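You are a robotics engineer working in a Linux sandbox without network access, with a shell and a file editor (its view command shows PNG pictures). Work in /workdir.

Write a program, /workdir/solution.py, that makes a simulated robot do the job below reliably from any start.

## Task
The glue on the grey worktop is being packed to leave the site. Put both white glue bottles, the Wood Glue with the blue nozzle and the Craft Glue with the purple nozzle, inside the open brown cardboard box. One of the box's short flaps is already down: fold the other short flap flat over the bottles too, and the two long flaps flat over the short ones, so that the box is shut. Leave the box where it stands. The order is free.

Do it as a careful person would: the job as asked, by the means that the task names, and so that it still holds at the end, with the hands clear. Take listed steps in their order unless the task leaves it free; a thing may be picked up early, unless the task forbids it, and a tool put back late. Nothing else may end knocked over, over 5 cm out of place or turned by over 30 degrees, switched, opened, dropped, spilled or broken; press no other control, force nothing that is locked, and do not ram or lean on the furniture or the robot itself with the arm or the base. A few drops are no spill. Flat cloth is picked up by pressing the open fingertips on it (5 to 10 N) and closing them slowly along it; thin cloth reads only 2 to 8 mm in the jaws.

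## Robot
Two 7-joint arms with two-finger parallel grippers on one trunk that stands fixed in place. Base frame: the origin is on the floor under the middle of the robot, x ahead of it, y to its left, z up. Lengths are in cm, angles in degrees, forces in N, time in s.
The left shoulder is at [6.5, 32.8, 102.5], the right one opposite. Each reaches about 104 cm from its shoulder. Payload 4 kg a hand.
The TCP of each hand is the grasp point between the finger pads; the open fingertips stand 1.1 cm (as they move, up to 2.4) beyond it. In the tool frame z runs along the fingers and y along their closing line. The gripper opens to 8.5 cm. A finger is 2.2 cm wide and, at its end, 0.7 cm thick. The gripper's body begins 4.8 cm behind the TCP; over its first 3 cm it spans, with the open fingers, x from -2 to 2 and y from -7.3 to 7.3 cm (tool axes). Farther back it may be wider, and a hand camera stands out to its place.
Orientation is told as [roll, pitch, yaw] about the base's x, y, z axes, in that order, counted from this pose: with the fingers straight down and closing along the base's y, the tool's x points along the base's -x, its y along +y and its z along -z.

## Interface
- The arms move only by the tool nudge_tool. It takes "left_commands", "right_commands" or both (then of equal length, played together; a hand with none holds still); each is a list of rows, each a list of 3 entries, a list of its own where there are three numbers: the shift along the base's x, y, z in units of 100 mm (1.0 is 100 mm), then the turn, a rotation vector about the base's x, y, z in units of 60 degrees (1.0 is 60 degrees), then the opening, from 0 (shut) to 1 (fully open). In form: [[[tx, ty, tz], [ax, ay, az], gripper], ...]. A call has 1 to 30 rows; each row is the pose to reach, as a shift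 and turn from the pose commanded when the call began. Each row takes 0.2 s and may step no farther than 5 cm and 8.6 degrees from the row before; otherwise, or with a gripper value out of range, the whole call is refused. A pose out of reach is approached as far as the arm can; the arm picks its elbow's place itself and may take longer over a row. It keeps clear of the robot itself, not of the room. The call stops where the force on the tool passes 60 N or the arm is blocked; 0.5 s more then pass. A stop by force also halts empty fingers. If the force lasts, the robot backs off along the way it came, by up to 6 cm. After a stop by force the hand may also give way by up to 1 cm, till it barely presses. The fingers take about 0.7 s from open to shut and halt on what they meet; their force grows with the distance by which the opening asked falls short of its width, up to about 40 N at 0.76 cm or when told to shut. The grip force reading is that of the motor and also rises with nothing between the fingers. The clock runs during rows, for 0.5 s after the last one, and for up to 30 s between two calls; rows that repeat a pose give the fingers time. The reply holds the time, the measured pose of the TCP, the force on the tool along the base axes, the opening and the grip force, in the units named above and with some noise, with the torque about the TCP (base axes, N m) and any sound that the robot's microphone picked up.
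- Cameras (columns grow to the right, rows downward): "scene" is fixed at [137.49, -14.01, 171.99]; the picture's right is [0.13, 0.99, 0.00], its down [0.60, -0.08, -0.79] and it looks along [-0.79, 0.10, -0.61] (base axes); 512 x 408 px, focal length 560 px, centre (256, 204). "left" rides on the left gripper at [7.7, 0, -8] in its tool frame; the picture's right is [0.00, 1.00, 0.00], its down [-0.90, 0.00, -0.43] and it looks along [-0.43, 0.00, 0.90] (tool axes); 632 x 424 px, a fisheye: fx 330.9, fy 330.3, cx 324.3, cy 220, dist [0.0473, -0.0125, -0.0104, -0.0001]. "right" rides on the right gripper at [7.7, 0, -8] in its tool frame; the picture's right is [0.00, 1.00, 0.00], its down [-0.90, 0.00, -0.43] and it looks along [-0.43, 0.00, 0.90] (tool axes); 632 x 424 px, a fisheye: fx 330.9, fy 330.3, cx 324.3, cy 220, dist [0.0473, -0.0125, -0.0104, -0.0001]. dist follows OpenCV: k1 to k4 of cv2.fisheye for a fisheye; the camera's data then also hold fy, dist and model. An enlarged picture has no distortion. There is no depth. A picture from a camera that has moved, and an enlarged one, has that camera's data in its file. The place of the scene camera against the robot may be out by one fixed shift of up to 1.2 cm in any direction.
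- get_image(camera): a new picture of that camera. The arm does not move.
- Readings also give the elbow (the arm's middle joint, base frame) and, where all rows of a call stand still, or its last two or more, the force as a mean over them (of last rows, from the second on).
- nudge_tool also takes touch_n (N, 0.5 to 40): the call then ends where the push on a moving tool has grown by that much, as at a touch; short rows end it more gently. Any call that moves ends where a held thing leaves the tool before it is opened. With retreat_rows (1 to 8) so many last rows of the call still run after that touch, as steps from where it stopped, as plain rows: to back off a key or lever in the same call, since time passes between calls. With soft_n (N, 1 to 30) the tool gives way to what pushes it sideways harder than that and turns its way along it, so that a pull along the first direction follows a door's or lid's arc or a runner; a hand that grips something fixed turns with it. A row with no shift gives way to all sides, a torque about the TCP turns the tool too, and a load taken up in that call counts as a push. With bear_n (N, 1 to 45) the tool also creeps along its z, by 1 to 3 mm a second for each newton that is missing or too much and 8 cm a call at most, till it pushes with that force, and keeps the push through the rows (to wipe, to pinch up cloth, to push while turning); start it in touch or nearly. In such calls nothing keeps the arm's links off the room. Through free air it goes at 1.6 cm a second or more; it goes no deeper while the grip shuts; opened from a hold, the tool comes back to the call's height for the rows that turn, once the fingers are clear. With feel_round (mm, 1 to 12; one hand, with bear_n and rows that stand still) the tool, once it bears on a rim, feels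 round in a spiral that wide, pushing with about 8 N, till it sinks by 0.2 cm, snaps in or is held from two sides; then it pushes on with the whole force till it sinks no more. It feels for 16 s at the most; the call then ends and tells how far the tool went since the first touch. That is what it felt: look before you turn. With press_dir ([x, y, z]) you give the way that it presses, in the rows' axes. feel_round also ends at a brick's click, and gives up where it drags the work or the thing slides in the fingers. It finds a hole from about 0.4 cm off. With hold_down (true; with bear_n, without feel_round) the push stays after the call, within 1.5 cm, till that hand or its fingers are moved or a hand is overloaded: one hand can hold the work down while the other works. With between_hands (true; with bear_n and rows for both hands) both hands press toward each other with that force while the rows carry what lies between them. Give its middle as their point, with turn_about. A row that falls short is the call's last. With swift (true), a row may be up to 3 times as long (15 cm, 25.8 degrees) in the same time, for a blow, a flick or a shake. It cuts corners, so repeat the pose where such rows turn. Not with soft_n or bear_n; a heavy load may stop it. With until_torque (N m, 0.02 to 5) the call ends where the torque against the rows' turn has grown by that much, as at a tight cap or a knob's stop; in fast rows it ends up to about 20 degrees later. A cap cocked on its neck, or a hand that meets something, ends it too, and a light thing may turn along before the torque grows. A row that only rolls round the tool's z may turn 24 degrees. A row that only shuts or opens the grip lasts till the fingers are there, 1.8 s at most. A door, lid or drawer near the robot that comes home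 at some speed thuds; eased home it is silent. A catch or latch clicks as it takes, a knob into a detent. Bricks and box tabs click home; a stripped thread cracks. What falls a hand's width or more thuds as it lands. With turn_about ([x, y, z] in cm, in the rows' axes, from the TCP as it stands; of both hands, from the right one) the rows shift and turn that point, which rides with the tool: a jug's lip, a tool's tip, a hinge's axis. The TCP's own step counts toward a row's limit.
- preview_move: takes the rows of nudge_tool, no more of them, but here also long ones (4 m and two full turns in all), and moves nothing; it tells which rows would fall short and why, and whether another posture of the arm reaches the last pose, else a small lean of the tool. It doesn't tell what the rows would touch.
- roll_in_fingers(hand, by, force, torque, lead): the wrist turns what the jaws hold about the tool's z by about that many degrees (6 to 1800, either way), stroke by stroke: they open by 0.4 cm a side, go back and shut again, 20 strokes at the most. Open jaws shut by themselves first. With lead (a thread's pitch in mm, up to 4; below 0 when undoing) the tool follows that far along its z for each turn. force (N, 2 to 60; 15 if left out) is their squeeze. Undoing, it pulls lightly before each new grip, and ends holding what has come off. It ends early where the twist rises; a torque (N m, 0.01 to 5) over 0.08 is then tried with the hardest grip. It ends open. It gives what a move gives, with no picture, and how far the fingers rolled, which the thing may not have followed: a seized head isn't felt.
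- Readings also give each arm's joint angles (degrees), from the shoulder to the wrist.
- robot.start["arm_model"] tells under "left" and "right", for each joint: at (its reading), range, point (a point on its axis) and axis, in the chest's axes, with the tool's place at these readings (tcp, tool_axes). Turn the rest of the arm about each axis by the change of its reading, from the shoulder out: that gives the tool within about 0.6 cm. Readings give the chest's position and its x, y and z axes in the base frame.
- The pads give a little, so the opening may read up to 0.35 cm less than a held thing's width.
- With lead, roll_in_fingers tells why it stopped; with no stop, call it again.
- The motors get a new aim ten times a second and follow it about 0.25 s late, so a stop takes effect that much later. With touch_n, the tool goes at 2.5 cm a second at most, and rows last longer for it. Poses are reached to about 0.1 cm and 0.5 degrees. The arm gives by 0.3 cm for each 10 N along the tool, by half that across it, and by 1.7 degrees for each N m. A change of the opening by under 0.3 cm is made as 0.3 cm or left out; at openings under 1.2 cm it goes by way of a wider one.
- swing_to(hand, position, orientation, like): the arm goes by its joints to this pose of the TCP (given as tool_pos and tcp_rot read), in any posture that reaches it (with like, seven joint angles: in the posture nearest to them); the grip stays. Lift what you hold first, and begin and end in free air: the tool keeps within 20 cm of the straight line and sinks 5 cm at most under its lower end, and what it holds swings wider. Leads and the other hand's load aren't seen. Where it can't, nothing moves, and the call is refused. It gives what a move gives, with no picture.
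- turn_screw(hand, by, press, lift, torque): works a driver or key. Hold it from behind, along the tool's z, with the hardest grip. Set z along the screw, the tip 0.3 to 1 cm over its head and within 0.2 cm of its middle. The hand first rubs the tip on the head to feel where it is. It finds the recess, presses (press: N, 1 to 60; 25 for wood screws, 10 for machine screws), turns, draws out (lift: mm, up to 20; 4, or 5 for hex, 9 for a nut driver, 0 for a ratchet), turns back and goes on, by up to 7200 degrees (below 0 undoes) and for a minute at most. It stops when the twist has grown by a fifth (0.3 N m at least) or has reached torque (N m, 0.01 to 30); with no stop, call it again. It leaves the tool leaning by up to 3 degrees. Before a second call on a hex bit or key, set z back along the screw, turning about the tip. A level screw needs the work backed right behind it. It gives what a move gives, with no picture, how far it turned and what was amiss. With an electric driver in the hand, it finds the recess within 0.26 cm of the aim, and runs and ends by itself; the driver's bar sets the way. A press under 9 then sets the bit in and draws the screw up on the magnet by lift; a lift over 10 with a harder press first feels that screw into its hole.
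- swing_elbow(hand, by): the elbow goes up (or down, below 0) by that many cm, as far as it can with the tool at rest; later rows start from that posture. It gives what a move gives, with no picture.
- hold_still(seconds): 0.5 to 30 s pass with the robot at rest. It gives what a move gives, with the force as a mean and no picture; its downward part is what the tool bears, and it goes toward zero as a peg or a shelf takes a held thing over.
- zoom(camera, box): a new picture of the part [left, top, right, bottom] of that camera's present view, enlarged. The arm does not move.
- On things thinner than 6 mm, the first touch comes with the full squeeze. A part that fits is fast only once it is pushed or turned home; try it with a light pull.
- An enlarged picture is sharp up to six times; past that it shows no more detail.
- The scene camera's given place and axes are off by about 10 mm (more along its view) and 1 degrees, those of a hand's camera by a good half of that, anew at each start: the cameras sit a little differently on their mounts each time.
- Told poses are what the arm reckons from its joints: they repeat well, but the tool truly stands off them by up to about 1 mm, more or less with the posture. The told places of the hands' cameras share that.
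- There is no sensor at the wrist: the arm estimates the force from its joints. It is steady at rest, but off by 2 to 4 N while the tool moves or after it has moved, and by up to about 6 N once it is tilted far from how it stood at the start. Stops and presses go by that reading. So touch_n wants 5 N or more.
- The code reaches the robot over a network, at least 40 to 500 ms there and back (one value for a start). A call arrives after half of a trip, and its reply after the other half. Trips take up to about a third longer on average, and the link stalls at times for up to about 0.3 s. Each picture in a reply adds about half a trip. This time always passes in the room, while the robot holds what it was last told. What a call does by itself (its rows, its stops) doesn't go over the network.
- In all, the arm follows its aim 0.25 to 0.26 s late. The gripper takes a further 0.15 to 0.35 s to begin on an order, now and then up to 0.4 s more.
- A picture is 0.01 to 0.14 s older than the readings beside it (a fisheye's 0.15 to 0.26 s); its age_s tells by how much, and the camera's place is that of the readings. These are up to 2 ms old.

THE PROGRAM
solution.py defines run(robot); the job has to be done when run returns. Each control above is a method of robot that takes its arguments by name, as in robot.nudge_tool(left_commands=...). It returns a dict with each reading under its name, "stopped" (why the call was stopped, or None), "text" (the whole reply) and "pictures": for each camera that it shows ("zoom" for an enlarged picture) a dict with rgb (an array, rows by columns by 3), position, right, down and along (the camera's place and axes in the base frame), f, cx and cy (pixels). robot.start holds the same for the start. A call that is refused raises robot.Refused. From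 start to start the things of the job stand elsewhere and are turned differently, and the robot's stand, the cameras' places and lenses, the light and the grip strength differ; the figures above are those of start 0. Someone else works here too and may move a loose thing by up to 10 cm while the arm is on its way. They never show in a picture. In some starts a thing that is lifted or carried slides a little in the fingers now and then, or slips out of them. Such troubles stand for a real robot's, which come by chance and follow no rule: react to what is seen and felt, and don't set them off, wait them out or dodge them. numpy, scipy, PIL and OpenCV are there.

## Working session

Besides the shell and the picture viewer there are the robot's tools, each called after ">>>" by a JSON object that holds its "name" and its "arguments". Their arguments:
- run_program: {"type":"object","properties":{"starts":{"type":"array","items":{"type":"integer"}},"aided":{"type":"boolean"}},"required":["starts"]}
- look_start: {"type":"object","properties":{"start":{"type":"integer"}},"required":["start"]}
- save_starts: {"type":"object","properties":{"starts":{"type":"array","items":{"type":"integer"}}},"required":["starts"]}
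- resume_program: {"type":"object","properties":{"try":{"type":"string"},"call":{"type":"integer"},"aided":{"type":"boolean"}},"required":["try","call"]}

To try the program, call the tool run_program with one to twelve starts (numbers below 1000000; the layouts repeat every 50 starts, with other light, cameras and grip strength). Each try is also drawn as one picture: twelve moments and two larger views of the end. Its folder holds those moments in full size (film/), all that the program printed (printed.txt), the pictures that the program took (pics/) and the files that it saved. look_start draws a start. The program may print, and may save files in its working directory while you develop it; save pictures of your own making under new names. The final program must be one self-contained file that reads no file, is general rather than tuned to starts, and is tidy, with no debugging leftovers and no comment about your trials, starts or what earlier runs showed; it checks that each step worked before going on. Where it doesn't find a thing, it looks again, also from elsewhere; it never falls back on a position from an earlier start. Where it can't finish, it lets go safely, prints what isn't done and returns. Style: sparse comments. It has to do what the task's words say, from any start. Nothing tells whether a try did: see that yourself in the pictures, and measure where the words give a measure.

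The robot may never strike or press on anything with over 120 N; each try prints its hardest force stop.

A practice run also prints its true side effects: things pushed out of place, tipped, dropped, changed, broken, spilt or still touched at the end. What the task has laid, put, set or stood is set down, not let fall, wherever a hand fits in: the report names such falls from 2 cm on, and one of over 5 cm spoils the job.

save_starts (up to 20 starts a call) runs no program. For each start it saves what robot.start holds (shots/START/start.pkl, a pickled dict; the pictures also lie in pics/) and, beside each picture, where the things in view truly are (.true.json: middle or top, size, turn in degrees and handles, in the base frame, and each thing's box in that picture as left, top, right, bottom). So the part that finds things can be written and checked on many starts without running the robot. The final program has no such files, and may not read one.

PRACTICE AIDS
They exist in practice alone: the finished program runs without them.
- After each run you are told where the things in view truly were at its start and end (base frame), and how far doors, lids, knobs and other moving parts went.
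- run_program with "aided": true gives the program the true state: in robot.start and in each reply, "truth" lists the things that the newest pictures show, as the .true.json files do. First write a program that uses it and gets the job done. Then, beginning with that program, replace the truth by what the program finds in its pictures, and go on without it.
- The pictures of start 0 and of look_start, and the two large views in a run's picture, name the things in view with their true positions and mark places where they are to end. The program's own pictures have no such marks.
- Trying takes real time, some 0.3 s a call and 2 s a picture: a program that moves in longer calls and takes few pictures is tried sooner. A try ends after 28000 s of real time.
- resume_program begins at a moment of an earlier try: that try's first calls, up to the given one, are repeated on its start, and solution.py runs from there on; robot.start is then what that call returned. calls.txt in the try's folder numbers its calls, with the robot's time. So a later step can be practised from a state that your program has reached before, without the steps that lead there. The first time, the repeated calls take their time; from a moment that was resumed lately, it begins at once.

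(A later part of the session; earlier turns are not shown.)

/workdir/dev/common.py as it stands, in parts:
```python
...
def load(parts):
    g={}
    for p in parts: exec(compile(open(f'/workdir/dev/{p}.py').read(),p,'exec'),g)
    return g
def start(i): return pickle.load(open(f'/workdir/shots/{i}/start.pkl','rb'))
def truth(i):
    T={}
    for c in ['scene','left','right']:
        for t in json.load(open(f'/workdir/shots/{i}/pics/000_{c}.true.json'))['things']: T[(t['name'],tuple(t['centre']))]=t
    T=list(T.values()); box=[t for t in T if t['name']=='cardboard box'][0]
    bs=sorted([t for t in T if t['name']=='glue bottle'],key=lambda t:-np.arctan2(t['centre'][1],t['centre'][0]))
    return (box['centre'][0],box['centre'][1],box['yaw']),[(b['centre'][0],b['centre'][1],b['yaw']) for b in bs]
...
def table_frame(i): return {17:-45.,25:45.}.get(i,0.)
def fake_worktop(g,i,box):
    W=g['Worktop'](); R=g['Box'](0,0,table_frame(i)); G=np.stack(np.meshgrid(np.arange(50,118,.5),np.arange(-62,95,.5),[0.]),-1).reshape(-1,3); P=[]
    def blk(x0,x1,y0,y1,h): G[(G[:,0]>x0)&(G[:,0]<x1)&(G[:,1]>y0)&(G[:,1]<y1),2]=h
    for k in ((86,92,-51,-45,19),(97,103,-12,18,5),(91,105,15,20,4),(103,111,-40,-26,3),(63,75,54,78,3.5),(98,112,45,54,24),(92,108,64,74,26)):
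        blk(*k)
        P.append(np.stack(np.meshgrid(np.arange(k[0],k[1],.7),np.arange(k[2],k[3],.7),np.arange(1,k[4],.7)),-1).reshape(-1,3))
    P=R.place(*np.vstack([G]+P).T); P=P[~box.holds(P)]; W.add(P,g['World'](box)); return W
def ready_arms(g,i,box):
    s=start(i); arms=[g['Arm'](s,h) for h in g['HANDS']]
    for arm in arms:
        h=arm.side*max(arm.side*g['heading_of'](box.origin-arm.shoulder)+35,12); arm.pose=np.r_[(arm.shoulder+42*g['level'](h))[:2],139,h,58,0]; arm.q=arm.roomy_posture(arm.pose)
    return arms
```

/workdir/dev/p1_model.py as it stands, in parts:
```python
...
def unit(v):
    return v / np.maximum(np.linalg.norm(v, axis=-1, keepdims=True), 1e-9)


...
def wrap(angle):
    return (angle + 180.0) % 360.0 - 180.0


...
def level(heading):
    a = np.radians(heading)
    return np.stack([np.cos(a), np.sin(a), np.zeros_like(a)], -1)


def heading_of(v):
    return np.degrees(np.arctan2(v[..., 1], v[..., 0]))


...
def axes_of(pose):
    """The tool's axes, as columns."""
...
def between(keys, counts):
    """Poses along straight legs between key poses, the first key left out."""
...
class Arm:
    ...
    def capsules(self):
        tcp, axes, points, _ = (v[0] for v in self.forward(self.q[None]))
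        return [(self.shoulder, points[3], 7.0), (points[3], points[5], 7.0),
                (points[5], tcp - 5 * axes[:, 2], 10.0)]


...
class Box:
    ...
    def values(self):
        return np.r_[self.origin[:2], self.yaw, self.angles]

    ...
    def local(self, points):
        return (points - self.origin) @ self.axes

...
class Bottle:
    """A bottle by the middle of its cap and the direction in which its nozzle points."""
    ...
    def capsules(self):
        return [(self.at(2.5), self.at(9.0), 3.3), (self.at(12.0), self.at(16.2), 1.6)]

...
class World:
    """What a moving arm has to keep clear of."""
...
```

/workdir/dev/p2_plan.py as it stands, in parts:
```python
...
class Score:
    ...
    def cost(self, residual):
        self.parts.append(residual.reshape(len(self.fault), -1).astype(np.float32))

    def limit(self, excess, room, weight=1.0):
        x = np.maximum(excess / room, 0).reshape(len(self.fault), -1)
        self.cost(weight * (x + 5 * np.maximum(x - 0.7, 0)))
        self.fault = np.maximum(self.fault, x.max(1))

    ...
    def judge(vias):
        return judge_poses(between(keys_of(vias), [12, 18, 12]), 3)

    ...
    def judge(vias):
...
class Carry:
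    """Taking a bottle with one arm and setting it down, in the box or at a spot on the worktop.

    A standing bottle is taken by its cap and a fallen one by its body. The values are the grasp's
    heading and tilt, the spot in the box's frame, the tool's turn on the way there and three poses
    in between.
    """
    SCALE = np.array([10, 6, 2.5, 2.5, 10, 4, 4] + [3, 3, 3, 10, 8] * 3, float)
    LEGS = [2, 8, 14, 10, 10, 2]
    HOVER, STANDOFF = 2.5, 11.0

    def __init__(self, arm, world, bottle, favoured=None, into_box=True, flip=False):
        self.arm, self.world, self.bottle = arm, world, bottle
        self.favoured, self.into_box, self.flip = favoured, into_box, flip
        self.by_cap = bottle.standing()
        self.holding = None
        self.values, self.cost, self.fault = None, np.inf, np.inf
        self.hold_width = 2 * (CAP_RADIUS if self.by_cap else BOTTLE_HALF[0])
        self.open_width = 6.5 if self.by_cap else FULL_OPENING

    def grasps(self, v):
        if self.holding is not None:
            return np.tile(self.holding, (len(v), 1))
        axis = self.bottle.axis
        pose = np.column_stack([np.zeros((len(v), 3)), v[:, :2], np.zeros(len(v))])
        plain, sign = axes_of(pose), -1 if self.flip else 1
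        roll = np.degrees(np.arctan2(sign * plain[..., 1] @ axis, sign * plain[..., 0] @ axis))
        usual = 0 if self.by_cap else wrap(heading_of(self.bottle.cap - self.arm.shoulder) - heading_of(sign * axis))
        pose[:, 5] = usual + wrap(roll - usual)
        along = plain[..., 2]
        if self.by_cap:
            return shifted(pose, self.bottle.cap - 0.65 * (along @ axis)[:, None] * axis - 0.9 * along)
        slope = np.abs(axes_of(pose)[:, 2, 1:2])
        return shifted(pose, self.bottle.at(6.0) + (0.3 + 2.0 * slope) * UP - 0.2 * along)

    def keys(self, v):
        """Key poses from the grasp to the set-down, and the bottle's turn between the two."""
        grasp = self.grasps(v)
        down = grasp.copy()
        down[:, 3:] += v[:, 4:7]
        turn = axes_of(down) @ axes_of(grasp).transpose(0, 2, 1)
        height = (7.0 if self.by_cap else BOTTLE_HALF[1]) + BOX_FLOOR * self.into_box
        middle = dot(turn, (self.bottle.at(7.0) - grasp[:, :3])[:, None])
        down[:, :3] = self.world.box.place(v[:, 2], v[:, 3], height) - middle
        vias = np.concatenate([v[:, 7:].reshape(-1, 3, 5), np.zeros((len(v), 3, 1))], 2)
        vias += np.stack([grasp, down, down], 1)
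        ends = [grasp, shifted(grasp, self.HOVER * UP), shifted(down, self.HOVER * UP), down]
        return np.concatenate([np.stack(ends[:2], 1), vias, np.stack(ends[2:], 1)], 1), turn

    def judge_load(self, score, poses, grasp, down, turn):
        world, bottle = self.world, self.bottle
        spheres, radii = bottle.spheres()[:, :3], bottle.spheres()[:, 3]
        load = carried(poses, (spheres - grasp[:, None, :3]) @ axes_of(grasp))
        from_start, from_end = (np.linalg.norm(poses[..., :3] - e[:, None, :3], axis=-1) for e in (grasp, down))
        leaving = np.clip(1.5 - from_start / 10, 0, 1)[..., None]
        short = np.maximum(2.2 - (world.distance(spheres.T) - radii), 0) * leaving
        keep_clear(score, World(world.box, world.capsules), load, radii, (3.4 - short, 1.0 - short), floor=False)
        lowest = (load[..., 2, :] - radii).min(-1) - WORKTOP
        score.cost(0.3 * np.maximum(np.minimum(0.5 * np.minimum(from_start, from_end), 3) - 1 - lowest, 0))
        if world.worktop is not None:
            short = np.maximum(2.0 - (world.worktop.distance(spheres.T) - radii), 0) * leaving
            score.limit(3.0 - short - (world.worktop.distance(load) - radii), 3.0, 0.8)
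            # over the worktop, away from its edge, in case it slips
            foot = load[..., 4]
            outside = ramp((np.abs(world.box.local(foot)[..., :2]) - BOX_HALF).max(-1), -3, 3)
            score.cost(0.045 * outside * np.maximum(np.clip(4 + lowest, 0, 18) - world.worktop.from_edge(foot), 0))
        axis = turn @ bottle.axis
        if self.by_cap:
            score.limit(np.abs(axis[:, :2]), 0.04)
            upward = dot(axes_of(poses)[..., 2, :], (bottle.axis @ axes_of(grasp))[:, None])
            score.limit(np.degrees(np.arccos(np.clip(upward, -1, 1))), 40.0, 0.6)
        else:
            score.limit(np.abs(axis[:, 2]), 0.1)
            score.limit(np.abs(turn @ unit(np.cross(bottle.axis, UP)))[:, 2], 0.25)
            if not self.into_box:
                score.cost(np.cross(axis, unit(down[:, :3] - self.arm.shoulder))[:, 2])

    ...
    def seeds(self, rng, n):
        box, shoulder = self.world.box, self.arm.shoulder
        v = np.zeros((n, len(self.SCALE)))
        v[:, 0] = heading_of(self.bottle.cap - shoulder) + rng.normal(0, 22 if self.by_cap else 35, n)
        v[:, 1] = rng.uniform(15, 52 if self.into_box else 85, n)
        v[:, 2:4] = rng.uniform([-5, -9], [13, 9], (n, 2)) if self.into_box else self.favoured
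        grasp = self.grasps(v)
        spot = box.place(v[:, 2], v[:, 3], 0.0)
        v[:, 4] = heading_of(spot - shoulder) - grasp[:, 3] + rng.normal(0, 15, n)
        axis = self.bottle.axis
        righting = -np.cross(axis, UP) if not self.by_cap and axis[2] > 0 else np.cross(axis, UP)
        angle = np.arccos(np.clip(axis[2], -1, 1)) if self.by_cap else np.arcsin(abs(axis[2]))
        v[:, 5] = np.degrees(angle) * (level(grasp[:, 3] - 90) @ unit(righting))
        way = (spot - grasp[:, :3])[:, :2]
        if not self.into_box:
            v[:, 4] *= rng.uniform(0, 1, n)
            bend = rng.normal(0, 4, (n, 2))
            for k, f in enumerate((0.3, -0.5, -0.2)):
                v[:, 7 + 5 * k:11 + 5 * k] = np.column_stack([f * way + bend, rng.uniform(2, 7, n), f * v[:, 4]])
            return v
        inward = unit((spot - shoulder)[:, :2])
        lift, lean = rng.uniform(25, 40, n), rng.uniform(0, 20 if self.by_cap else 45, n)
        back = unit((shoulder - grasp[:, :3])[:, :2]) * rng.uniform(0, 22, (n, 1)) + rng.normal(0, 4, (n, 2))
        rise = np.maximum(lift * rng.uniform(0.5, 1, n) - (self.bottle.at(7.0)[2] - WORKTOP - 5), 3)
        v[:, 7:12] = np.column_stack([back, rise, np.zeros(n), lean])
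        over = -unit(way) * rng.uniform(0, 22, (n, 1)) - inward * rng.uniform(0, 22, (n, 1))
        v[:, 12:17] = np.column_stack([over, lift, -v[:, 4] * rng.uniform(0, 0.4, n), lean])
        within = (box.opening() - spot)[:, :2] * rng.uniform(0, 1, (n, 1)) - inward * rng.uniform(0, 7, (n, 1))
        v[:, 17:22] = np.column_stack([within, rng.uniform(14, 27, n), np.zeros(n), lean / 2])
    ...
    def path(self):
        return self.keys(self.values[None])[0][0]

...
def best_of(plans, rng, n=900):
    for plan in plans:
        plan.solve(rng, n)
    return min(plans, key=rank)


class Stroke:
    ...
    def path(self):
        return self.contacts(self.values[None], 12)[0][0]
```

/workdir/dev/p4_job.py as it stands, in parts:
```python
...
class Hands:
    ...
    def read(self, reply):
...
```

View /workdir/start0/pics/000_scene.png

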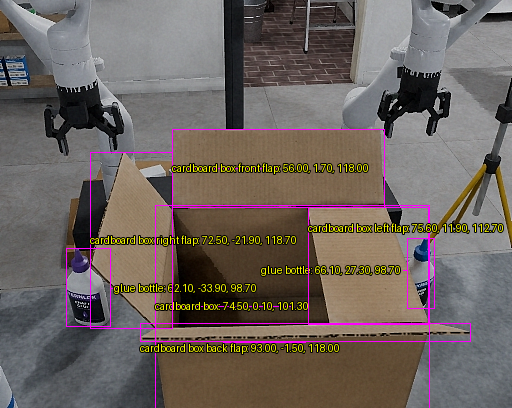

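```bash
cd /workdir; ls runs; ls runs/008_start29; cat runs/008_start29/printed.txt | head -70; tail -5 runs/008_start29/calls.txt; cat dev/t_plan.py dev/t_flap.py dev/t_map.py dev/mont.py
```

```text
004_start27
005_start21
006_start27
007_start0
007_start2
008_start17
008_start23
008_start25
008_start29
008_start44
008_start6
009_start23
010_start23
calls.txt
film
film.png
pics
printed.txt
rec.pkl
solution.py
[75|206] plan Wood Glue left False 1.87 0.69 [-45.2   66.29  24.95   9.56 -14.35] [ 0.12 -0.14 -0.46]
[99|261] gripped 2.91
[100|266] carry 1 None 2.91 (array([-4.57,  0.01,  2.91]), 0, 66)
[103|275] carry 2 None 2.91 (array([-4.67, -0.04,  2.92]), 0, 66)
[106|287] carry 3 None 2.91 (array([-4.73, -0.04,  2.92]), 0, 66)
[108|295] carry 4 None 2.91 (array([-4.65,  0.01,  2.99]), 1, 66)
[110|304] carry 5 None 2.91 (array([-4.64,  0.01,  2.95]), 0, 66)
[114|315] set down 0.4 [-2.8  2.1  0.6] stopped in row 10 (left hand): the force on the tool changed by as much as was asked; the commanded pose now lies on the row's line, as far along as the tool got
[117|329] left at [ 60.1   34.6  103.45] [0. 0. 1.] meant [ 60.07  34.6  103.5 ]
[125|361] plan Wood Glue left True 4.49 0.74 [-34.09  47.2   -1.25  -6.97 -13.01] [ 3.21  3.96 -0.58]
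[147|417] gripped 2.85
[148|422] carry 1 None 2.85 (array([-3.7 , -0.08,  4.29]), 0, 47)
[152|437] carry 2 None 2.85 (array([-3.65, -0.02,  4.34]), 4, 51)
[157|452] carry 3 None 2.85 (array([-3.82,  0.05,  4.31]), 4, 51)
[162|465] carry 4 None 2.85 (array([-3.88,  0.02,  4.23]), 0, 47)
[166|476] carry 5 None 2.85 (array([-3.85, -0.03,  4.34]), 0, 47)
[170|485] set down 0.23 [-1.   2.  -0.8] stopped in row 12 (left hand): the force on the tool changed by as much as was asked; the commanded pose now lies on the row's line, as far along as the tool got
[173|493] left at [ 78.6    9.8  104.05] [0. 0. 1.] meant [ 78.65   9.82 103.9 ]
[179|506] plan Craft Glue right True 2.6 0.7 [-0.81 33.42  6.56  0.82 43.47] [-0.61  3.12  9.61]
[193|535] gripped 3.07
[194|540] carry 1 None 3.07 (array([-2.73,  0.08,  5.16]), 0, 33)
[197|549] carry 2 None 3.07 (array([-2.78,  0.05,  5.17]), 0, 33)
[202|563] carry 3 None 2.91 (array([-2.9 ,  0.12,  5.39]), 3, 37)
[206|575] carry 4 None 2.91 (array([-2.93,  0.15,  5.33]), 10, 43)
[210|592] carry 5 None 2.91 (array([-3.16,  0.08,  5.63]), 1, 33)
[214|605] set down 0.68 [ 1.  -0.2 -2. ] stopped in row 11 (right hand): the force on the tool changed by as much as was asked; the commanded pose now lies on the row's line, as far along as the tool got
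[217|614] left at [ 70.2   16.7  104.05] [0. 0. 1.] meant [ 70.26  16.97 103.9 ]
[226|636] stroke 0 left 0 30.1 -90.0 0.06 0.01 [  3.85  11.49 -58.39  49.89  -0.33]
[246|697] press 0.38 [-0.8  3.2  1.7] stopped in row 7 (left hand): the force on the tool changed by as much as was asked; the commanded pose now lies on the row's line, as far along as the tool got
[250|712] box [ 71.6   10.5   94.61 -90.    45.4   45.4  -90.  ]
[256|726] stroke 1 left 0 45.4 -90.0 0.1 0.03 [-2.43 11.22 14.72 44.77  6.26]
[274|770] press 0.34 [-1.5  1.2  1.2] stopped in row 5 (left hand): the force on the tool changed by as much as was asked; the commanded pose now lies on the row's line, as far along as the tool got
[280|785] box [ 71.6   10.5   94.61 -90.   -90.    45.6  -90.  ]
[285|796] stroke 2 left 0 45.6 -90.0 1.87 0.62 [ 16.84   9.87 -48.34 104.8  -95.56]
[306|849] press 0.03 [-3.   2.5  1.5] stopped in row 8 (left hand): the force on the tool changed by as much as was asked; the commanded pose now lies on the row's line, as far along as the tool got
[310|865] box [ 71.6   10.5   94.61 -90.   -90.   -90.   -90.  ]
148 310.7 s get_image
149 311.1 s get_image
150 311.5 s get_image
151 314.2 s nudge_tool
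152 316.7 s swing_to
from common import *
g=load(['p1_model','p2_plan','p3_view','p3_caps']); globals().update(g); rng=np.random.default_rng(0); out={}
for i in map(int,sys.argv[1:]):
    b,bs=truth(i); box=Box(*b); arms=ready_arms(g,i,box); W=fake_worktop(g,i,box); B=[Bottle([*x[:2],104]) for x in bs]; line=''
    for k in(0,1):
        p=best_of([Carry(a,World(box,B[1-k].capsules()+arms[1-j].capsules(),W),B[k]) for j,a in enumerate(arms) if np.linalg.norm(B[k].cap-a.shoulder)<104],rng,1200)
        P=finely(p.path()); F=np.array([p.bottle_at(x).at(0) for x in P]); o=(np.abs(box.local(F)[:,:2])>BOX_HALF).any(1)&(F[:,2]>96)
        line+=' %s %.1f/%.2f e%.0f>%.0f'%(p.arm.hand[0],p.cost,p.fault,W.from_edge(F[:1])[0],W.from_edge(F[o]).min()); out[i,k]=(p.fault,[p.bottle_at(x).at(0) for x in P])
    print(i,line,end=' |')
pickle.dump(out,open(f'/tmp/paths{sys.argv[1]}.pkl','wb'))
from common import *
globals().update(load(['p1_model','p2_plan']))
for i in map(int,sys.argv[1:]):
    st=start(i); bx,bs=truth(i); box=Box(*bx); rng=np.random.default_rng(0)
    arms={h:Arm(st,h) for h in HANDS}
    for a in arms.values():
        h=heading_of(box.origin-a.shoulder)+a.side*35
        a.pose=np.r_[(a.shoulder+level(h)*42)[:2],138,h,58,0]; a.q=a.roomy_posture(a.pose)
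    out=f'{i} {bx}\n'
    for wide in (45,58):
        b=Box(*bx,(30,wide,wide,-90))
        for fs in ((0,),(1,-1)):
            ss=[Stroke(a,World(b),0,-20.,f) for a in arms.values() for f in fs]
            for s in ss: s.solve(rng,1500)
            s=min(ss,key=lambda d:d.cost); c=s.contacts(s.values[None],5)
            out+='   wide %d finger %d %s %.1f/%.2f %s overlap %.1f purchase %.2f\n'%(wide,s.finger,s.arm.hand[0],s.cost,s.fault,s.values[:5],c[2].min(),c[4].min())
    for a0 in (0,-10,-20):
        ss=[Stroke(a,World(Box(*bx,(a0,58,58,-90))),0,-90.) for a in arms.values()]
        for s in ss: s.solve(rng,900)
        s=min(ss,key=lambda d:d.cost); out+='  from %d: %.1f/%.2f'%(a0,s.cost,s.fault)
    print(out,flush=True)
from common import *
g=load(['p1_model','p2_plan','p3_view','p3_caps']); globals().update(g); np.set_printoptions(precision=2)
ims=[]
for run in sys.argv[1:] or RUNS:
    first,R,M,V,box=calibrated(g,run); S=[r['view'] for r in R if r['caller'].startswith('survey')]; W=Worktop(); bs=[]
    t=time.time()
    for k,n in enumerate(BOTTLES):
        f=sightings(n,S[2*k:2*k+2],box); bs+=[f[0][1]] if f else []; print(run[4:],[round(float(x[0]),1) for x in sightings(n,V,box)],[round(float(x[0]),1) for x in f],end='; ')
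    for k in(0,2): W.add(stereo_points(*S[k:k+2],box,bs),World(box,[c for b in bs for c in b.capsules()]))
    print('%.1fs'%(time.time()-t),end=' held: ')
    for r in R:
        if r['caller'].startswith('in_hand'):
            pose=r['poses'][r['cam']]; A=axes_of(pose); t=min([t for t in r['truth'] if t['name']=='glue bottle'],key=lambda t:np.linalg.norm(t['centre']-pose[:3]))
            exp=Bottle(pose[:3]+.9*A[:,2]+.15*UP); b=[x for x in [held_bottle(n,r['view'],box,exp,A[:,1]) for n in BOTTLES] if x]
            print('%.1f/%d'%(b[0].at(8.75)[2]-t['centre'][2],abs(angle_between(b[0].axis,UP)-t['tilt'])) if b else 'None(w%.1f)'%r['reply'][r['cam']+'_gripper_width'],end=' ')
    print()
    im=cv2.applyColorMap(np.uint8(np.clip(W.heights*9,0,255)),cv2.COLORMAP_JET); im[W.heights==0]=0; im[(W.inland>0)&(W.heights==0)]=50; im[W.bare]=140
    im=cv2.resize(im,None,fx=4,fy=4,interpolation=cv2.INTER_NEAREST); px=lambda p:tuple(np.int32((W.cell(p[:2])+.5)*4)[::-1].tolist())
    cv2.polylines(im,[np.array([px(box.place(u*18.8,v*13.8,0.)) for u,v in((1,1),(1,-1),(-1,-1),(-1,1))])],True,(0,200,255))
    for b in bs: cv2.circle(im,px(b.cap),5,(255,255,255))
    ims.append(im[::-1,::-1][:330,90:470])
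cv2.imwrite('/tmp/m.png',np.vstack([np.hstack(ims[:4]),np.hstack(ims[4:8])]))
import sys
from PIL import Image, ImageDraw
def mont(files,out,cols=3,scale=1.0):
    ims=[Image.open(f).convert('RGB') for f in files]
    ims=[im.resize((int(im.width*scale),int(im.height*scale)),Image.LANCZOS) for im in ims]
    w=max(i.width for i in ims); h=max(i.height for i in ims)
    W=Image.new('RGB',(w*min(cols,len(ims)),h*((len(ims)+cols-1)//cols)))
    for j,(f,im) in enumerate(zip(files,ims)):
        ImageDraw.Draw(im).text((3,3),'/'.join(f.split('/')[-3:]),fill=(255,255,0)); W.paste(im,((j%cols)*w,(j//cols)*h))
    W.save(out)
if __name__=='__main__':
    mont(sys.argv[3:],'/tmp/m.png',int(sys.argv[1]),float(sys.argv[2]))
```

```bash
cd /workdir/dev; ls -la /tmp/paths*.pkl; cat > t_drop.py <<'EOF'
from common import *
g=load(['p1_model','p2_plan','p3_view','p3_caps']); globals().update(g); seed=int(sys.argv[1]); rng=np.random.default_rng(seed)
P={}
for f in('/tmp/paths0.pkl','/tmp/paths25.pkl'): P.update(pickle.load(open(f,'rb')))
keys=[k for k in P if P[k][0]<1]; out=[]
for n in range(int(sys.argv[2])):
    i,k=keys[rng.integers(len(keys))]; b,bs=truth(i); box=Box(*b); F=np.array(P[i,k][1]); o=(np.abs(box.local(F)[:,:2])>BOX_HALF+4).any(1)&(F[:,2]>96)
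    if not o.any(): continue
    f=F[o][rng.integers(o.sum())]; other=Bottle([*bs[1-k][:2],104])
    for _ in range(50):
        d=level(rng.uniform(0,360)); mid=f+d*rng.uniform(6,13); mid[2]=92.1; ax=level(heading_of(d)+rng.normal(0,25)); B=Bottle(mid+7*ax,ax)
        L=np.abs(box.local(np.array([B.at(h) for h in(0,5,10,17)]))[:,:2])
        if ((L-BOX_HALF).max(1)>[3.3,3.3,3.3,.5]).all(): break
    if Box(0,0,table_frame(i)).local(mid)[0]<51: print(i,k,'OFF',end=' | '); continue
    arms=ready_arms(g,i,box); W=fake_worktop(g,i,box); t=time.time()
    plans=[Carry(a,World(box,other.capsules()+arms[1-j].capsules(),W),B,flip=fl) for j,a in enumerate(arms) if np.linalg.norm(B.cap-a.shoulder)<104 for fl in(0,1)]
    p=best_of(plans,rng,900); v=B.at(6)-p.arm.shoulder
    print(i,k,'%s r%.0f a%.0f gap%.0f %.1f/%.2f %.0fs'%(p.arm.hand[0],np.hypot(*v[:2]),wrap(heading_of(ax)-heading_of(v)),(np.abs(box.local(B.at(6.))[:2])-BOX_HALF).max(),p.cost,p.fault,time.time()-t),'BAD' if p.fault>=1 else '',end=' | ',flush=True)
    out.append((i,k,B.cap,B.axis,p.cost,p.fault))
pickle.dump(out,open(f'/tmp/drop{seed}.pkl','wb'))
EOF
(timeout 560 python t_drop.py 1 22 > /tmp/d1.txt 2>&1 &  timeout 560 python t_drop.py 2 22 > /tmp/d2.txt 2>&1; wait); cat /tmp/d1.txt; echo; cat /tmp/d2.txt
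```

```text
-rw-r--r-- 1 agent agent 187515 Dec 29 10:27 /tmp/paths0.pkl
-rw-r--r-- 1 agent agent 182871 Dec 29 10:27 /tmp/paths25.pkl
23 1 r r66 a-49 gap20 16.9/1.20 4s BAD | 9 0 l r65 a-52 gap15 12.0/1.08 4s BAD | 23 1 r r53 a135 gap12 25.4/1.24 4s BAD | 6 1 l r77 a85 gap15 11.5/0.85 5s  | 39 1 r r72 a21 gap17 97.4/1.91 5s BAD | 5 0 l r68 a41 gap16 8.2/0.87 2s  | 24 0 l r63 a60 gap16 12.4/1.14 4s BAD | 18 0 l r81 a46 gap20 34.7/1.59 2s BAD | 19 1 l r75 a-134 gap18 38.1/1.61 4s BAD | 0 0 l r63 a74 gap14 53.4/2.01 5s BAD | 16 1 r r82 a6 gap13 106.1/1.99 2s BAD | 49 1 r r54 a-163 gap16 59.5/1.93 4s BAD | 35 1 r r71 a7 gap8 148.6/1.59 4s BAD | 6 1 l r86 a-85 gap23 69.7/1.45 4s BAD | 45 0 l r74 a64 gap27 53.7/1.31 2s BAD | 34 1 r r66 a-58 gap24 7.3/0.91 2s  | 44 1 r r67 a3 gap11 20.9/1.19 5s BAD | 22 1 r r60 a-72 gap35 14.3/1.14 5s BAD | 7 0 l r70 a16 gap22 7.9/0.92 2s  | 8 1 r r65 a-13 gap16 6.0/0.87 5s  | 1 1 r r68 a-110 gap15 46.9/1.42 4s BAD | 29 1 r r66 a-37 gap27 51.7/1.43 5s BAD | 
41 1 r r65 a-143 gap20 35.5/1.50 5s BAD | 2 1 r r76 a94 gap25 117.1/1.49 4s BAD | 42 1 r r67 a-16 gap28 5.1/0.70 4s  | 43 0 l r51 a169 gap15 2.1/0.15 5s  | 13 0 l r53 a178 gap5 26.3/1.22 5s BAD | 44 1 r r65 a-60 gap13 21.9/1.21 4s BAD | 10 0 l r65 a-38 gap17 8.7/0.95 2s  | 35 1 l r79 a-10 gap21 24.2/1.05 4s BAD | 2 0 l r60 a8 gap33 3.3/0.57 2s  | 14 1 r r69 a-36 gap14 22.2/1.24 4s BAD | 32 1 r r67 a-81 gap53 199.3/1.86 2s BAD | 11 1 l r87 a-113 gap21 49.9/1.24 4s BAD | 4 1 r r72 a-27 gap24 17.6/1.29 2s BAD | 46 1 l r77 a-142 gap15 36.3/1.35 4s BAD | 22 1 r r63 a30 gap25 12.6/1.15 4s BAD | 13 0 l r64 a-122 gap15 23.5/1.22 5s BAD | 28 0 l r70 a95 gap28 8.3/0.97 4s  | 0 1 r r60 a-81 gap23 12.2/1.00 5s BAD | 41 0 l r71 a-57 gap12 21.5/1.15 4s BAD | 19 1 l r84 a-39 gap19 74.3/1.67 4s BAD | 36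 0 l r68 a-13 gap34 5.4/0.84 2s  | 43 1 r r66 a76 gap17 15.1/1.02 4s BAD | 
```

```bash
cd /workdir/dev; cat >> common.py <<'EOF'
def why(g,plan,thr=.75):
    S=g['Score']; old=S.limit; out=[]
    def lim(s,e,room,w=1.):
        x=np.maximum(e/room,0); f=sys._getframe(1); nm=f.f_code.co_name; ln=f.f_lineno
        if nm=='keep_clear': ln='%d<%d'%(ln,f.f_back.f_lineno)
        if x.max()>thr: out.append('%s:%s %.2f@%s'%(nm[:6],ln,x.max(),tuple(int(k) for k in np.unravel_index(x.argmax(),x.shape)[1:])))
        old(s,e,room,w)
    S.limit=lim; plan.judge(plan.values[None]); S.limit=old; return '; '.join(out)
EOF
cat > t_drop2.py <<'EOF'
from common import *
g=load(['p1_model','p2_plan','p3_view','p3_caps']); globals().update(g); rng=np.random.default_rng(0)
for i,k,cap,ax,_,_ in pickle.load(open(f'/tmp/drop{sys.argv[1]}.pkl','rb'))[:int(sys.argv[2])]:
    b,bs=truth(i); box=Box(*b); B=Bottle(cap,ax); other=Bottle([*bs[1-k][:2],104]); arms=ready_arms(g,i,box); W=fake_worktop(g,i,box)
    plans=[Carry(a,World(box,other.capsules()+arms[1-j].capsules(),W),B,flip=fl) for j,a in enumerate(arms) if np.linalg.norm(B.cap-a.shoulder)<104 for fl in(0,1)]
    p=best_of(plans,rng,900); v=B.at(6)-p.arm.shoulder
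    print(i,k,'%s r%.0f a%.0f %.1f/%.2f'%(p.arm.hand[0],np.hypot(*v[:2]),wrap(heading_of(ax)-heading_of(v)),p.cost,p.fault),p.path()[0,3:].round(),p.values[2:7].round(),why(g,p,.95),flush=True)
EOF
(timeout 560 python t_drop2.py 1 12 > /tmp/d1.txt 2>&1 &  timeout 560 python t_drop2.py 2 12 > /tmp/d2.txt 2>&1; wait); cat /tmp/d1.txt /tmp/d2.txt; grep -n "score.limit\|keep_clear(" p2_plan.py | cut -c1-130 | sed -n 1,40p
```

```text
23 1 r r66 a-49 18.6/1.22 [-21.  19.  31.] [ 8.  2. 98. -3. -5.] keep_c:69<97 1.22@(20, 3)
9 0 l r65 a-52 12.0/1.07 [16. 15. 60.] [  2.  -4. -36.  -8. -23.] keep_c:69<97 1.07@(20, 2)
23 1 r r53 a135 20.3/1.26 [-16.  16.  22.] [ 7.  4. 73.  1. -7.] keep_c:69<97 1.26@(20, 3)
6 1 l r77 a85 10.8/0.86 [ 15.  34. -36.] [10.  3. 14. -7. 10.] 
39 1 r r72 a21 98.3/1.94 [50. 22. 29.] [  4.   4.  -6.  -7. -24.] keep_c:69<308 0.98@(2, 17); keep_c:69<97 1.94@(20, 3)
5 0 l r68 a41 8.2/0.86 [ -3.  19. -48.] [  8.  -1. -80.  -1.  -1.] 
24 0 l r63 a60 12.3/1.14 [ -5.  16. -71.] [  3.  -3. -51.  -8.  27.] keep_c:69<97 1.14@(20, 2)
18 0 l r81 a46 34.9/1.58 [ 11.  25. -52.] [  4.  -2. -46. -10.  14.] keep_c:69<97 1.58@(20, 3)
19 1 l r75 a-134 38.8/1.60 [-37.  18. -40.] [ 8.  4. 54. -6.  7.] keep_c:69<97 1.60@(20, 3)
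0 0 l r63 a74 90.2/2.08 [-41.  19.  65.] [  1.  -4.  19.  -5. -31.] keep_c:69<97 2.08@(20, 3)
16 1 r r82 a6 107.8/1.96 [-11.  29. -26.] [ 6.  3. 55. -8. 21.] keep_c:69<290 0.99@(45, 24); keep_c:69<97 1.96@(20, 2)
49 1 r r54 a-163 59.5/1.93 [-32.  16. -45.] [ 8. -4. 54. -2.  1.] keep_c:69<97 1.93@(20, 3)
41 1 r r65 a-143 35.3/1.49 [-28.  18. -57.] [ 2.  5. 53. -6. 34.] keep_c:69<97 1.49@(20, 2)
2 1 r r76 a94 116.5/1.49 [ 58.  33. -45.] [ 10.  -4. -37.  -3.   7.] keep_c:69<290 1.46@(45, 25); keep_c:69<308 1.43@(2, 23); judge_:89 1.12@(19,); keep_c:69<97 1.49@(20, 3)
42 1 r r67 a-16 4.9/0.70 [60. 16. 75.] [  8.  -1. -42.   6.   2.] 
43 0 l r51 a169 2.1/0.14 [-9. 19. -1.] [ 7.  1. -9.  0. -0.] 
13 0 l r53 a178 32.0/1.27 [-59.  23. -49.] [ 6. -3.  7. -6.  0.] keep_c:69<97 1.27@(20, 3)
44 1 r r65 a-60 21.7/1.22 [14. 18. 70.] [ 8.  1. 66.  0. -3.] keep_c:69<97 1.22@(20, 3)
10 0 l r65 a-38 8.7/0.96 [14. 11. 38.] [  5.   3. -36.  -5.  -6.] keep_c:69<97 0.96@(20, 3)
35 1 l r79 a-10 26.6/1.03 [  -7.   37. -134.] [ 12.  -2. -23.  -7.  -3.] judge:306 1.03@()
2 0 l r60 a8 3.3/0.57 [26. 20. -8.] [  7.  -1. -75.  -0.   5.] 
14 1 r r69 a-36 22.6/1.25 [16. 21. 44.] [  8.   2.  58.  -4. -11.] keep_c:69<97 1.25@(20, 3)
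32 1 r r67 a-81 199.8/1.86 [ 52.  33. -37.] [  8.  -5. -16.  -0.  20.] keep_c:69<290 1.86@(45, 25); keep_c:69<308 1.84@(2, 23); judge_:89 1.39@(19,); keep_c:69<97 1.52@(20, 3)
11 1 l r87 a-113 51.1/1.25 [-27.  41. 127.] [  5.  -4.  13. -11.  10.] judge:306 1.25@(); keep_c:69<97 0.98@(20, 3)
66:def keep_clear(score, world, points, radii, margin=(3.0, 0.8), skip=None, floor=True):
69:    score.limit(wanted - (world.distance(points, skip) - radii), wanted - needed, 0.5)
71:        score.limit(0.8 - (points[..., 2, :] - radii - WORKTOP).min(-1), 0.8)
73:        score.limit(2.0 - (world.worktop.distance(points) - radii), 3.5, 0.8)
89:    score.limit(stretch - (STRETCH - 2.2), 2.2)
90:    score.limit(36.0 - stretch, 8.0)
93:    score.limit(np.degrees(beyond[..., [0, 1, 2, 4, 6]]) + 25, 21.0, 0.7)
94:    score.limit(np.degrees(beyond[..., 5]) + 12, 10.0, 0.7)
97:    keep_clear(score, world, *link_spheres(arm, elbows, wrists), margin=(5.0, 1.5))
128:        keep_clear(score, world, points, spheres[:, 3], margin)
166:        keep_clear(score, world, hand, spheres[:, 3], (8.0, 1.0))
167:        keep_clear(score, world, *link_spheres(arm, points[:, :, 3], points[:, :, 5]), margin=(8.0, 2.0))
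168:        score.limit(np.degrees(np.maximum(q - arm.range[:, 1], arm.range[:, 0] - q)) + 5, 6.0)
195:        keep_clear(score, world, carried(poses[:, None], spheres), spheres[:, 3], (7.0, 2.5))
263:        keep_clear(score, World(world.box, world.capsules), load, radii, (3.4 - short, 1.0 - short), floor=False)
268:            score.limit(3.0 - short - (world.worktop.distance(load) - radii), 3.0, 0.8)
275:            score.limit(np.abs(axis[:, :2]), 0.04)
277:            score.limit(np.degrees(np.arccos(np.clip(upward, -1, 1))), 40.0, 0.6)
279:            score.limit(np.abs(axis[:, 2]), 0.1)
280:            score.limit(np.abs(turn @ unit(np.cross(bottle.axis, UP)))[:, 2], 0.25)
290:        keep_clear(score, world, carried(poses, shut), shut[:, 3], (3.0, 0.6), floor=self.by_cap)
292:        score.limit(np.r_[1.0 if self.holding is None else -30.0, 2.0, 2.0] - v[:, 9::5], 1.0)
304:                score.limit(np.abs(slant - 35), 30.0 if self.into_box else 55.0, 1.2)
306:                score.limit(np.abs(axes_of(grasp)[:, 2, 1]), 0.42, 1.5)
307:                score.limit(np.abs(slant - 90) - 25, 24.0)
308:        keep_clear(score, world, carried(np.stack(free, 1), spread), spread[:, 3], (2.5, 0.3), floor=self.by_cap)
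311:            score.limit(np.abs(v[:, 2:4]) - (BOX_HALF - 5), 2.0)
313:            score.limit(np.abs(v[:, 2:4] - self.favoured), 1.5)
430:        keep_clear(score, world, points, spheres[:, 3], margin, self.flap)
433:        score.limit(np.where(fingers, 0.2, 2.0)[rest] - (gap - spheres[rest, 3]), np.where(fingers, 0.9, 1.6)[rest], 0.5)
434:        score.limit(2.2 - overlap, 1.6)
435:        score.limit(10.0 - lever, 3.5)
436:        score.limit(1.0 - purchase, 0.55)
438:            score.limit(poses[:, -2, 4] - 45, 25.0)
```

```bash
cd /workdir/dev; python - <<'EOF'
s=open('p2_plan.py').read()
def rep(a,b):
    global s
    assert s.count(a)==1,a
    s=s.replace(a,b)
rep('''    A standing bottle is taken by its cap and a fallen one by its body. The values are the grasp's
    heading and tilt, the spot in the box's frame, the tool's turn on the way there and three poses
    in between.
''','''    A standing bottle is taken by its cap; a fallen one is taken by its body and either stood up
    or laid down again. The values are the grasp's heading and tilt, the spot in the box's frame,
    the tool's turn on the way there and three poses in between.
''')
rep('''favoured=None, into_box=True, flip=False):''','''favoured=None, into_box=True, upright=True, flip=False):''')
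rep('''        self.favoured, self.into_box, self.flip = favoured, into_box, flip
''','''        self.favoured, self.into_box, self.upright, self.flip = favoured, into_box, upright, flip
''')
rep("self.bottle.at(6.0) + (0.3","self.bottle.at(7.0) + (0.3")
rep("height = (7.0 if self.by_cap else","height = (7.0 if self.upright else")
rep('''        score.cost(0.3 * np.maximum(np.minimum(0.5 * np.minimum(from_start, from_end), 3) - 1 - lowest, 0))
''','''        score.limit(np.minimum(0.5 * np.minimum(from_start, from_end), 3) - 1 - lowest, 2.0, 0.6)
''')
rep('''        if self.by_cap:
            score.limit(np.abs(axis[:, :2]), 0.04)
            upward = dot(axes_of(poses)[..., 2, :], (bottle.axis @ axes_of(grasp))[:, None])
            score.limit(np.degrees(np.arccos(np.clip(upward, -1, 1))), 40.0, 0.6)
        else:
''','''        if self.by_cap:
            upward = dot(axes_of(poses)[..., 2, :], (bottle.axis @ axes_of(grasp))[:, None])
            score.limit(np.degrees(np.arccos(np.clip(upward, -1, 1))), 40.0, 0.6)
        if self.upright:
            score.limit(np.abs(axis - UP), 0.04)
        else:
''')
rep("(3.0, 0.6), floor=self.by_cap)","(3.0, 0.6))")
rep("(2.5, 0.3), floor=self.by_cap)","(2.5, 0.3))")
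rep("score.limit(np.abs(slant - 90) - 25, 24.0)","score.limit(np.abs(slant - 90) - 22, 22.0)")
rep('''        axis = self.bottle.axis
        righting = -np.cross(axis, UP) if not self.by_cap and axis[2] > 0 else np.cross(axis, UP)
        angle = np.arccos(np.clip(axis[2], -1, 1)) if self.by_cap else np.arcsin(abs(axis[2]))
        v[:, 5] = np.degrees(angle) * (level(grasp[:, 3] - 90) @ unit(righting))
''','''        axis = self.bottle.axis
        top = axis if self.upright else unit(UP - axis[2] * axis)
        x, y, z = (top @ axes_of(grasp)).T
        v[:, 5] = np.degrees(np.arccos(np.clip(-z, -1, 1))) - grasp[:, 4]
        v[:, 6] = wrap(np.degrees(np.arctan2(-y, x)) - grasp[:, 5])
''')
rep('''        v[:, 1] = rng.uniform(15, 52 if self.into_box else 85, n)
''','''        v[:, 1] = rng.uniform(15, 52 if self.into_box else 85, n) if self.by_cap else rng.uniform(0, 45, n)
''')
rep('''            v[:, 4] *= rng.uniform(0, 1, n)
            bend = rng.normal(0, 4, (n, 2))
            for k, f in enumerate((0.3, -0.5, -0.2)):
                v[:, 7 + 5 * k:11 + 5 * k] = np.column_stack([f * way + bend, rng.uniform(2, 7, n), f * v[:, 4]])
            return v
''','''            v[:, 4] += rng.normal(0, 25, n)
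            bend, rise = rng.normal(0, 4, (n, 2)), rng.uniform(2, 7 if self.by_cap else 12, n)
            for k, f in enumerate((0.25, -0.35, -0.1)):
                v[:, 7 + 5 * k:12 + 5 * k] = np.column_stack([f * way + bend, rise, f * v[:, 4:6]])
            return v
''')
open('p2_plan.py','w').write(s)
EOF
python - <<'EOF'
import pickle,numpy as np
s=pickle.load(open('/workdir/shots/0/start.pkl','rb')); print(s['arm_model']['left']['range'],s['arm_model']['right']['range']); print(s.keys())
EOF
grep -n "sound\|thud\|click" -r /workdir/runs/*/printed.txt | head -5; grep -n "short" /workdir/runs/008_start17/printed.txt; cat /workdir/runs/010_start23/printed.txt | cut -c1-260 | head -30
```

```text
[[-175.0, 175.0], [-126.0, 126.0], [-175.0, 175.0], [2.0, 145.0], [-175.0, 175.0], [-117.0, 117.0], [-175.0, 175.0]] [[-175.0, 175.0], [-126.0, 126.0], [-175.0, 175.0], [2.0, 145.0], [-175.0, 175.0], [-117.0, 117.0], [-175.0, 175.0]]
dict_keys(['stopped', 'text', 'time_s', 'left_tool_pos', 'left_tcp_rot', 'left_contact_force', 'left_wrist_torque', 'left_gripper_width', 'left_gripper_force', 'left_joint angles', 'left_elbow', 'right_tool_pos', 'right_tcp_rot', 'right_contact_force', 'right_wrist_torque', 'right_gripper_width', 'right_gripper_force', 'right_joint angles', 'right_elbow', 'chest position', 'chest axes', 'pictures', 'arm_model'])
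3:[107|295] carry 1 the arm fell short 2.88 (array([-4.79, -0.02,  2.26]), 1, 73)

0 t168: -0.1/38 3.3/39! 
1 t180: -0.0/39 0.2/39 0.2/39 0.2/39 0.3/39 
2 t204: -0.0/39 0.0/39 -0.1/39 0.0/39 0.0/39 
3 t229: -0.1/39 -0.1/39 -0.1/39 -0.1/39 -0.1/39 
4 t253: -0.0/39 3.2/38! 
5 t264: -0.1/39 -0.1/39 -0.1/39 -0.1/38 -0.0/38 
6 t289: 0.0/39 3.3/39! 
7 t300: -0.0/38 0.1/39 0.1/39 3.5/38! 
8 t320: -0.1/39 -0.1/38 -0.0/39 -0.0/39 -0.1/39 
9 t345: -0.0/38 -0.0/39 -0.1/39 -0.1/38 -0.1/39 
10 t369: -0.0/39 0.0/38 0.0/38 -0.0/39 0.5/38 
11 t393: 0.0/39 0.0/39 0.0/38 0.1/39 0.4/39 
12 t418: -0.1/38 3.5/39! 
13 t428: 0.1/39 0.0/39 0.1/39 0.0/39 0.0/39 0.0/39 
```

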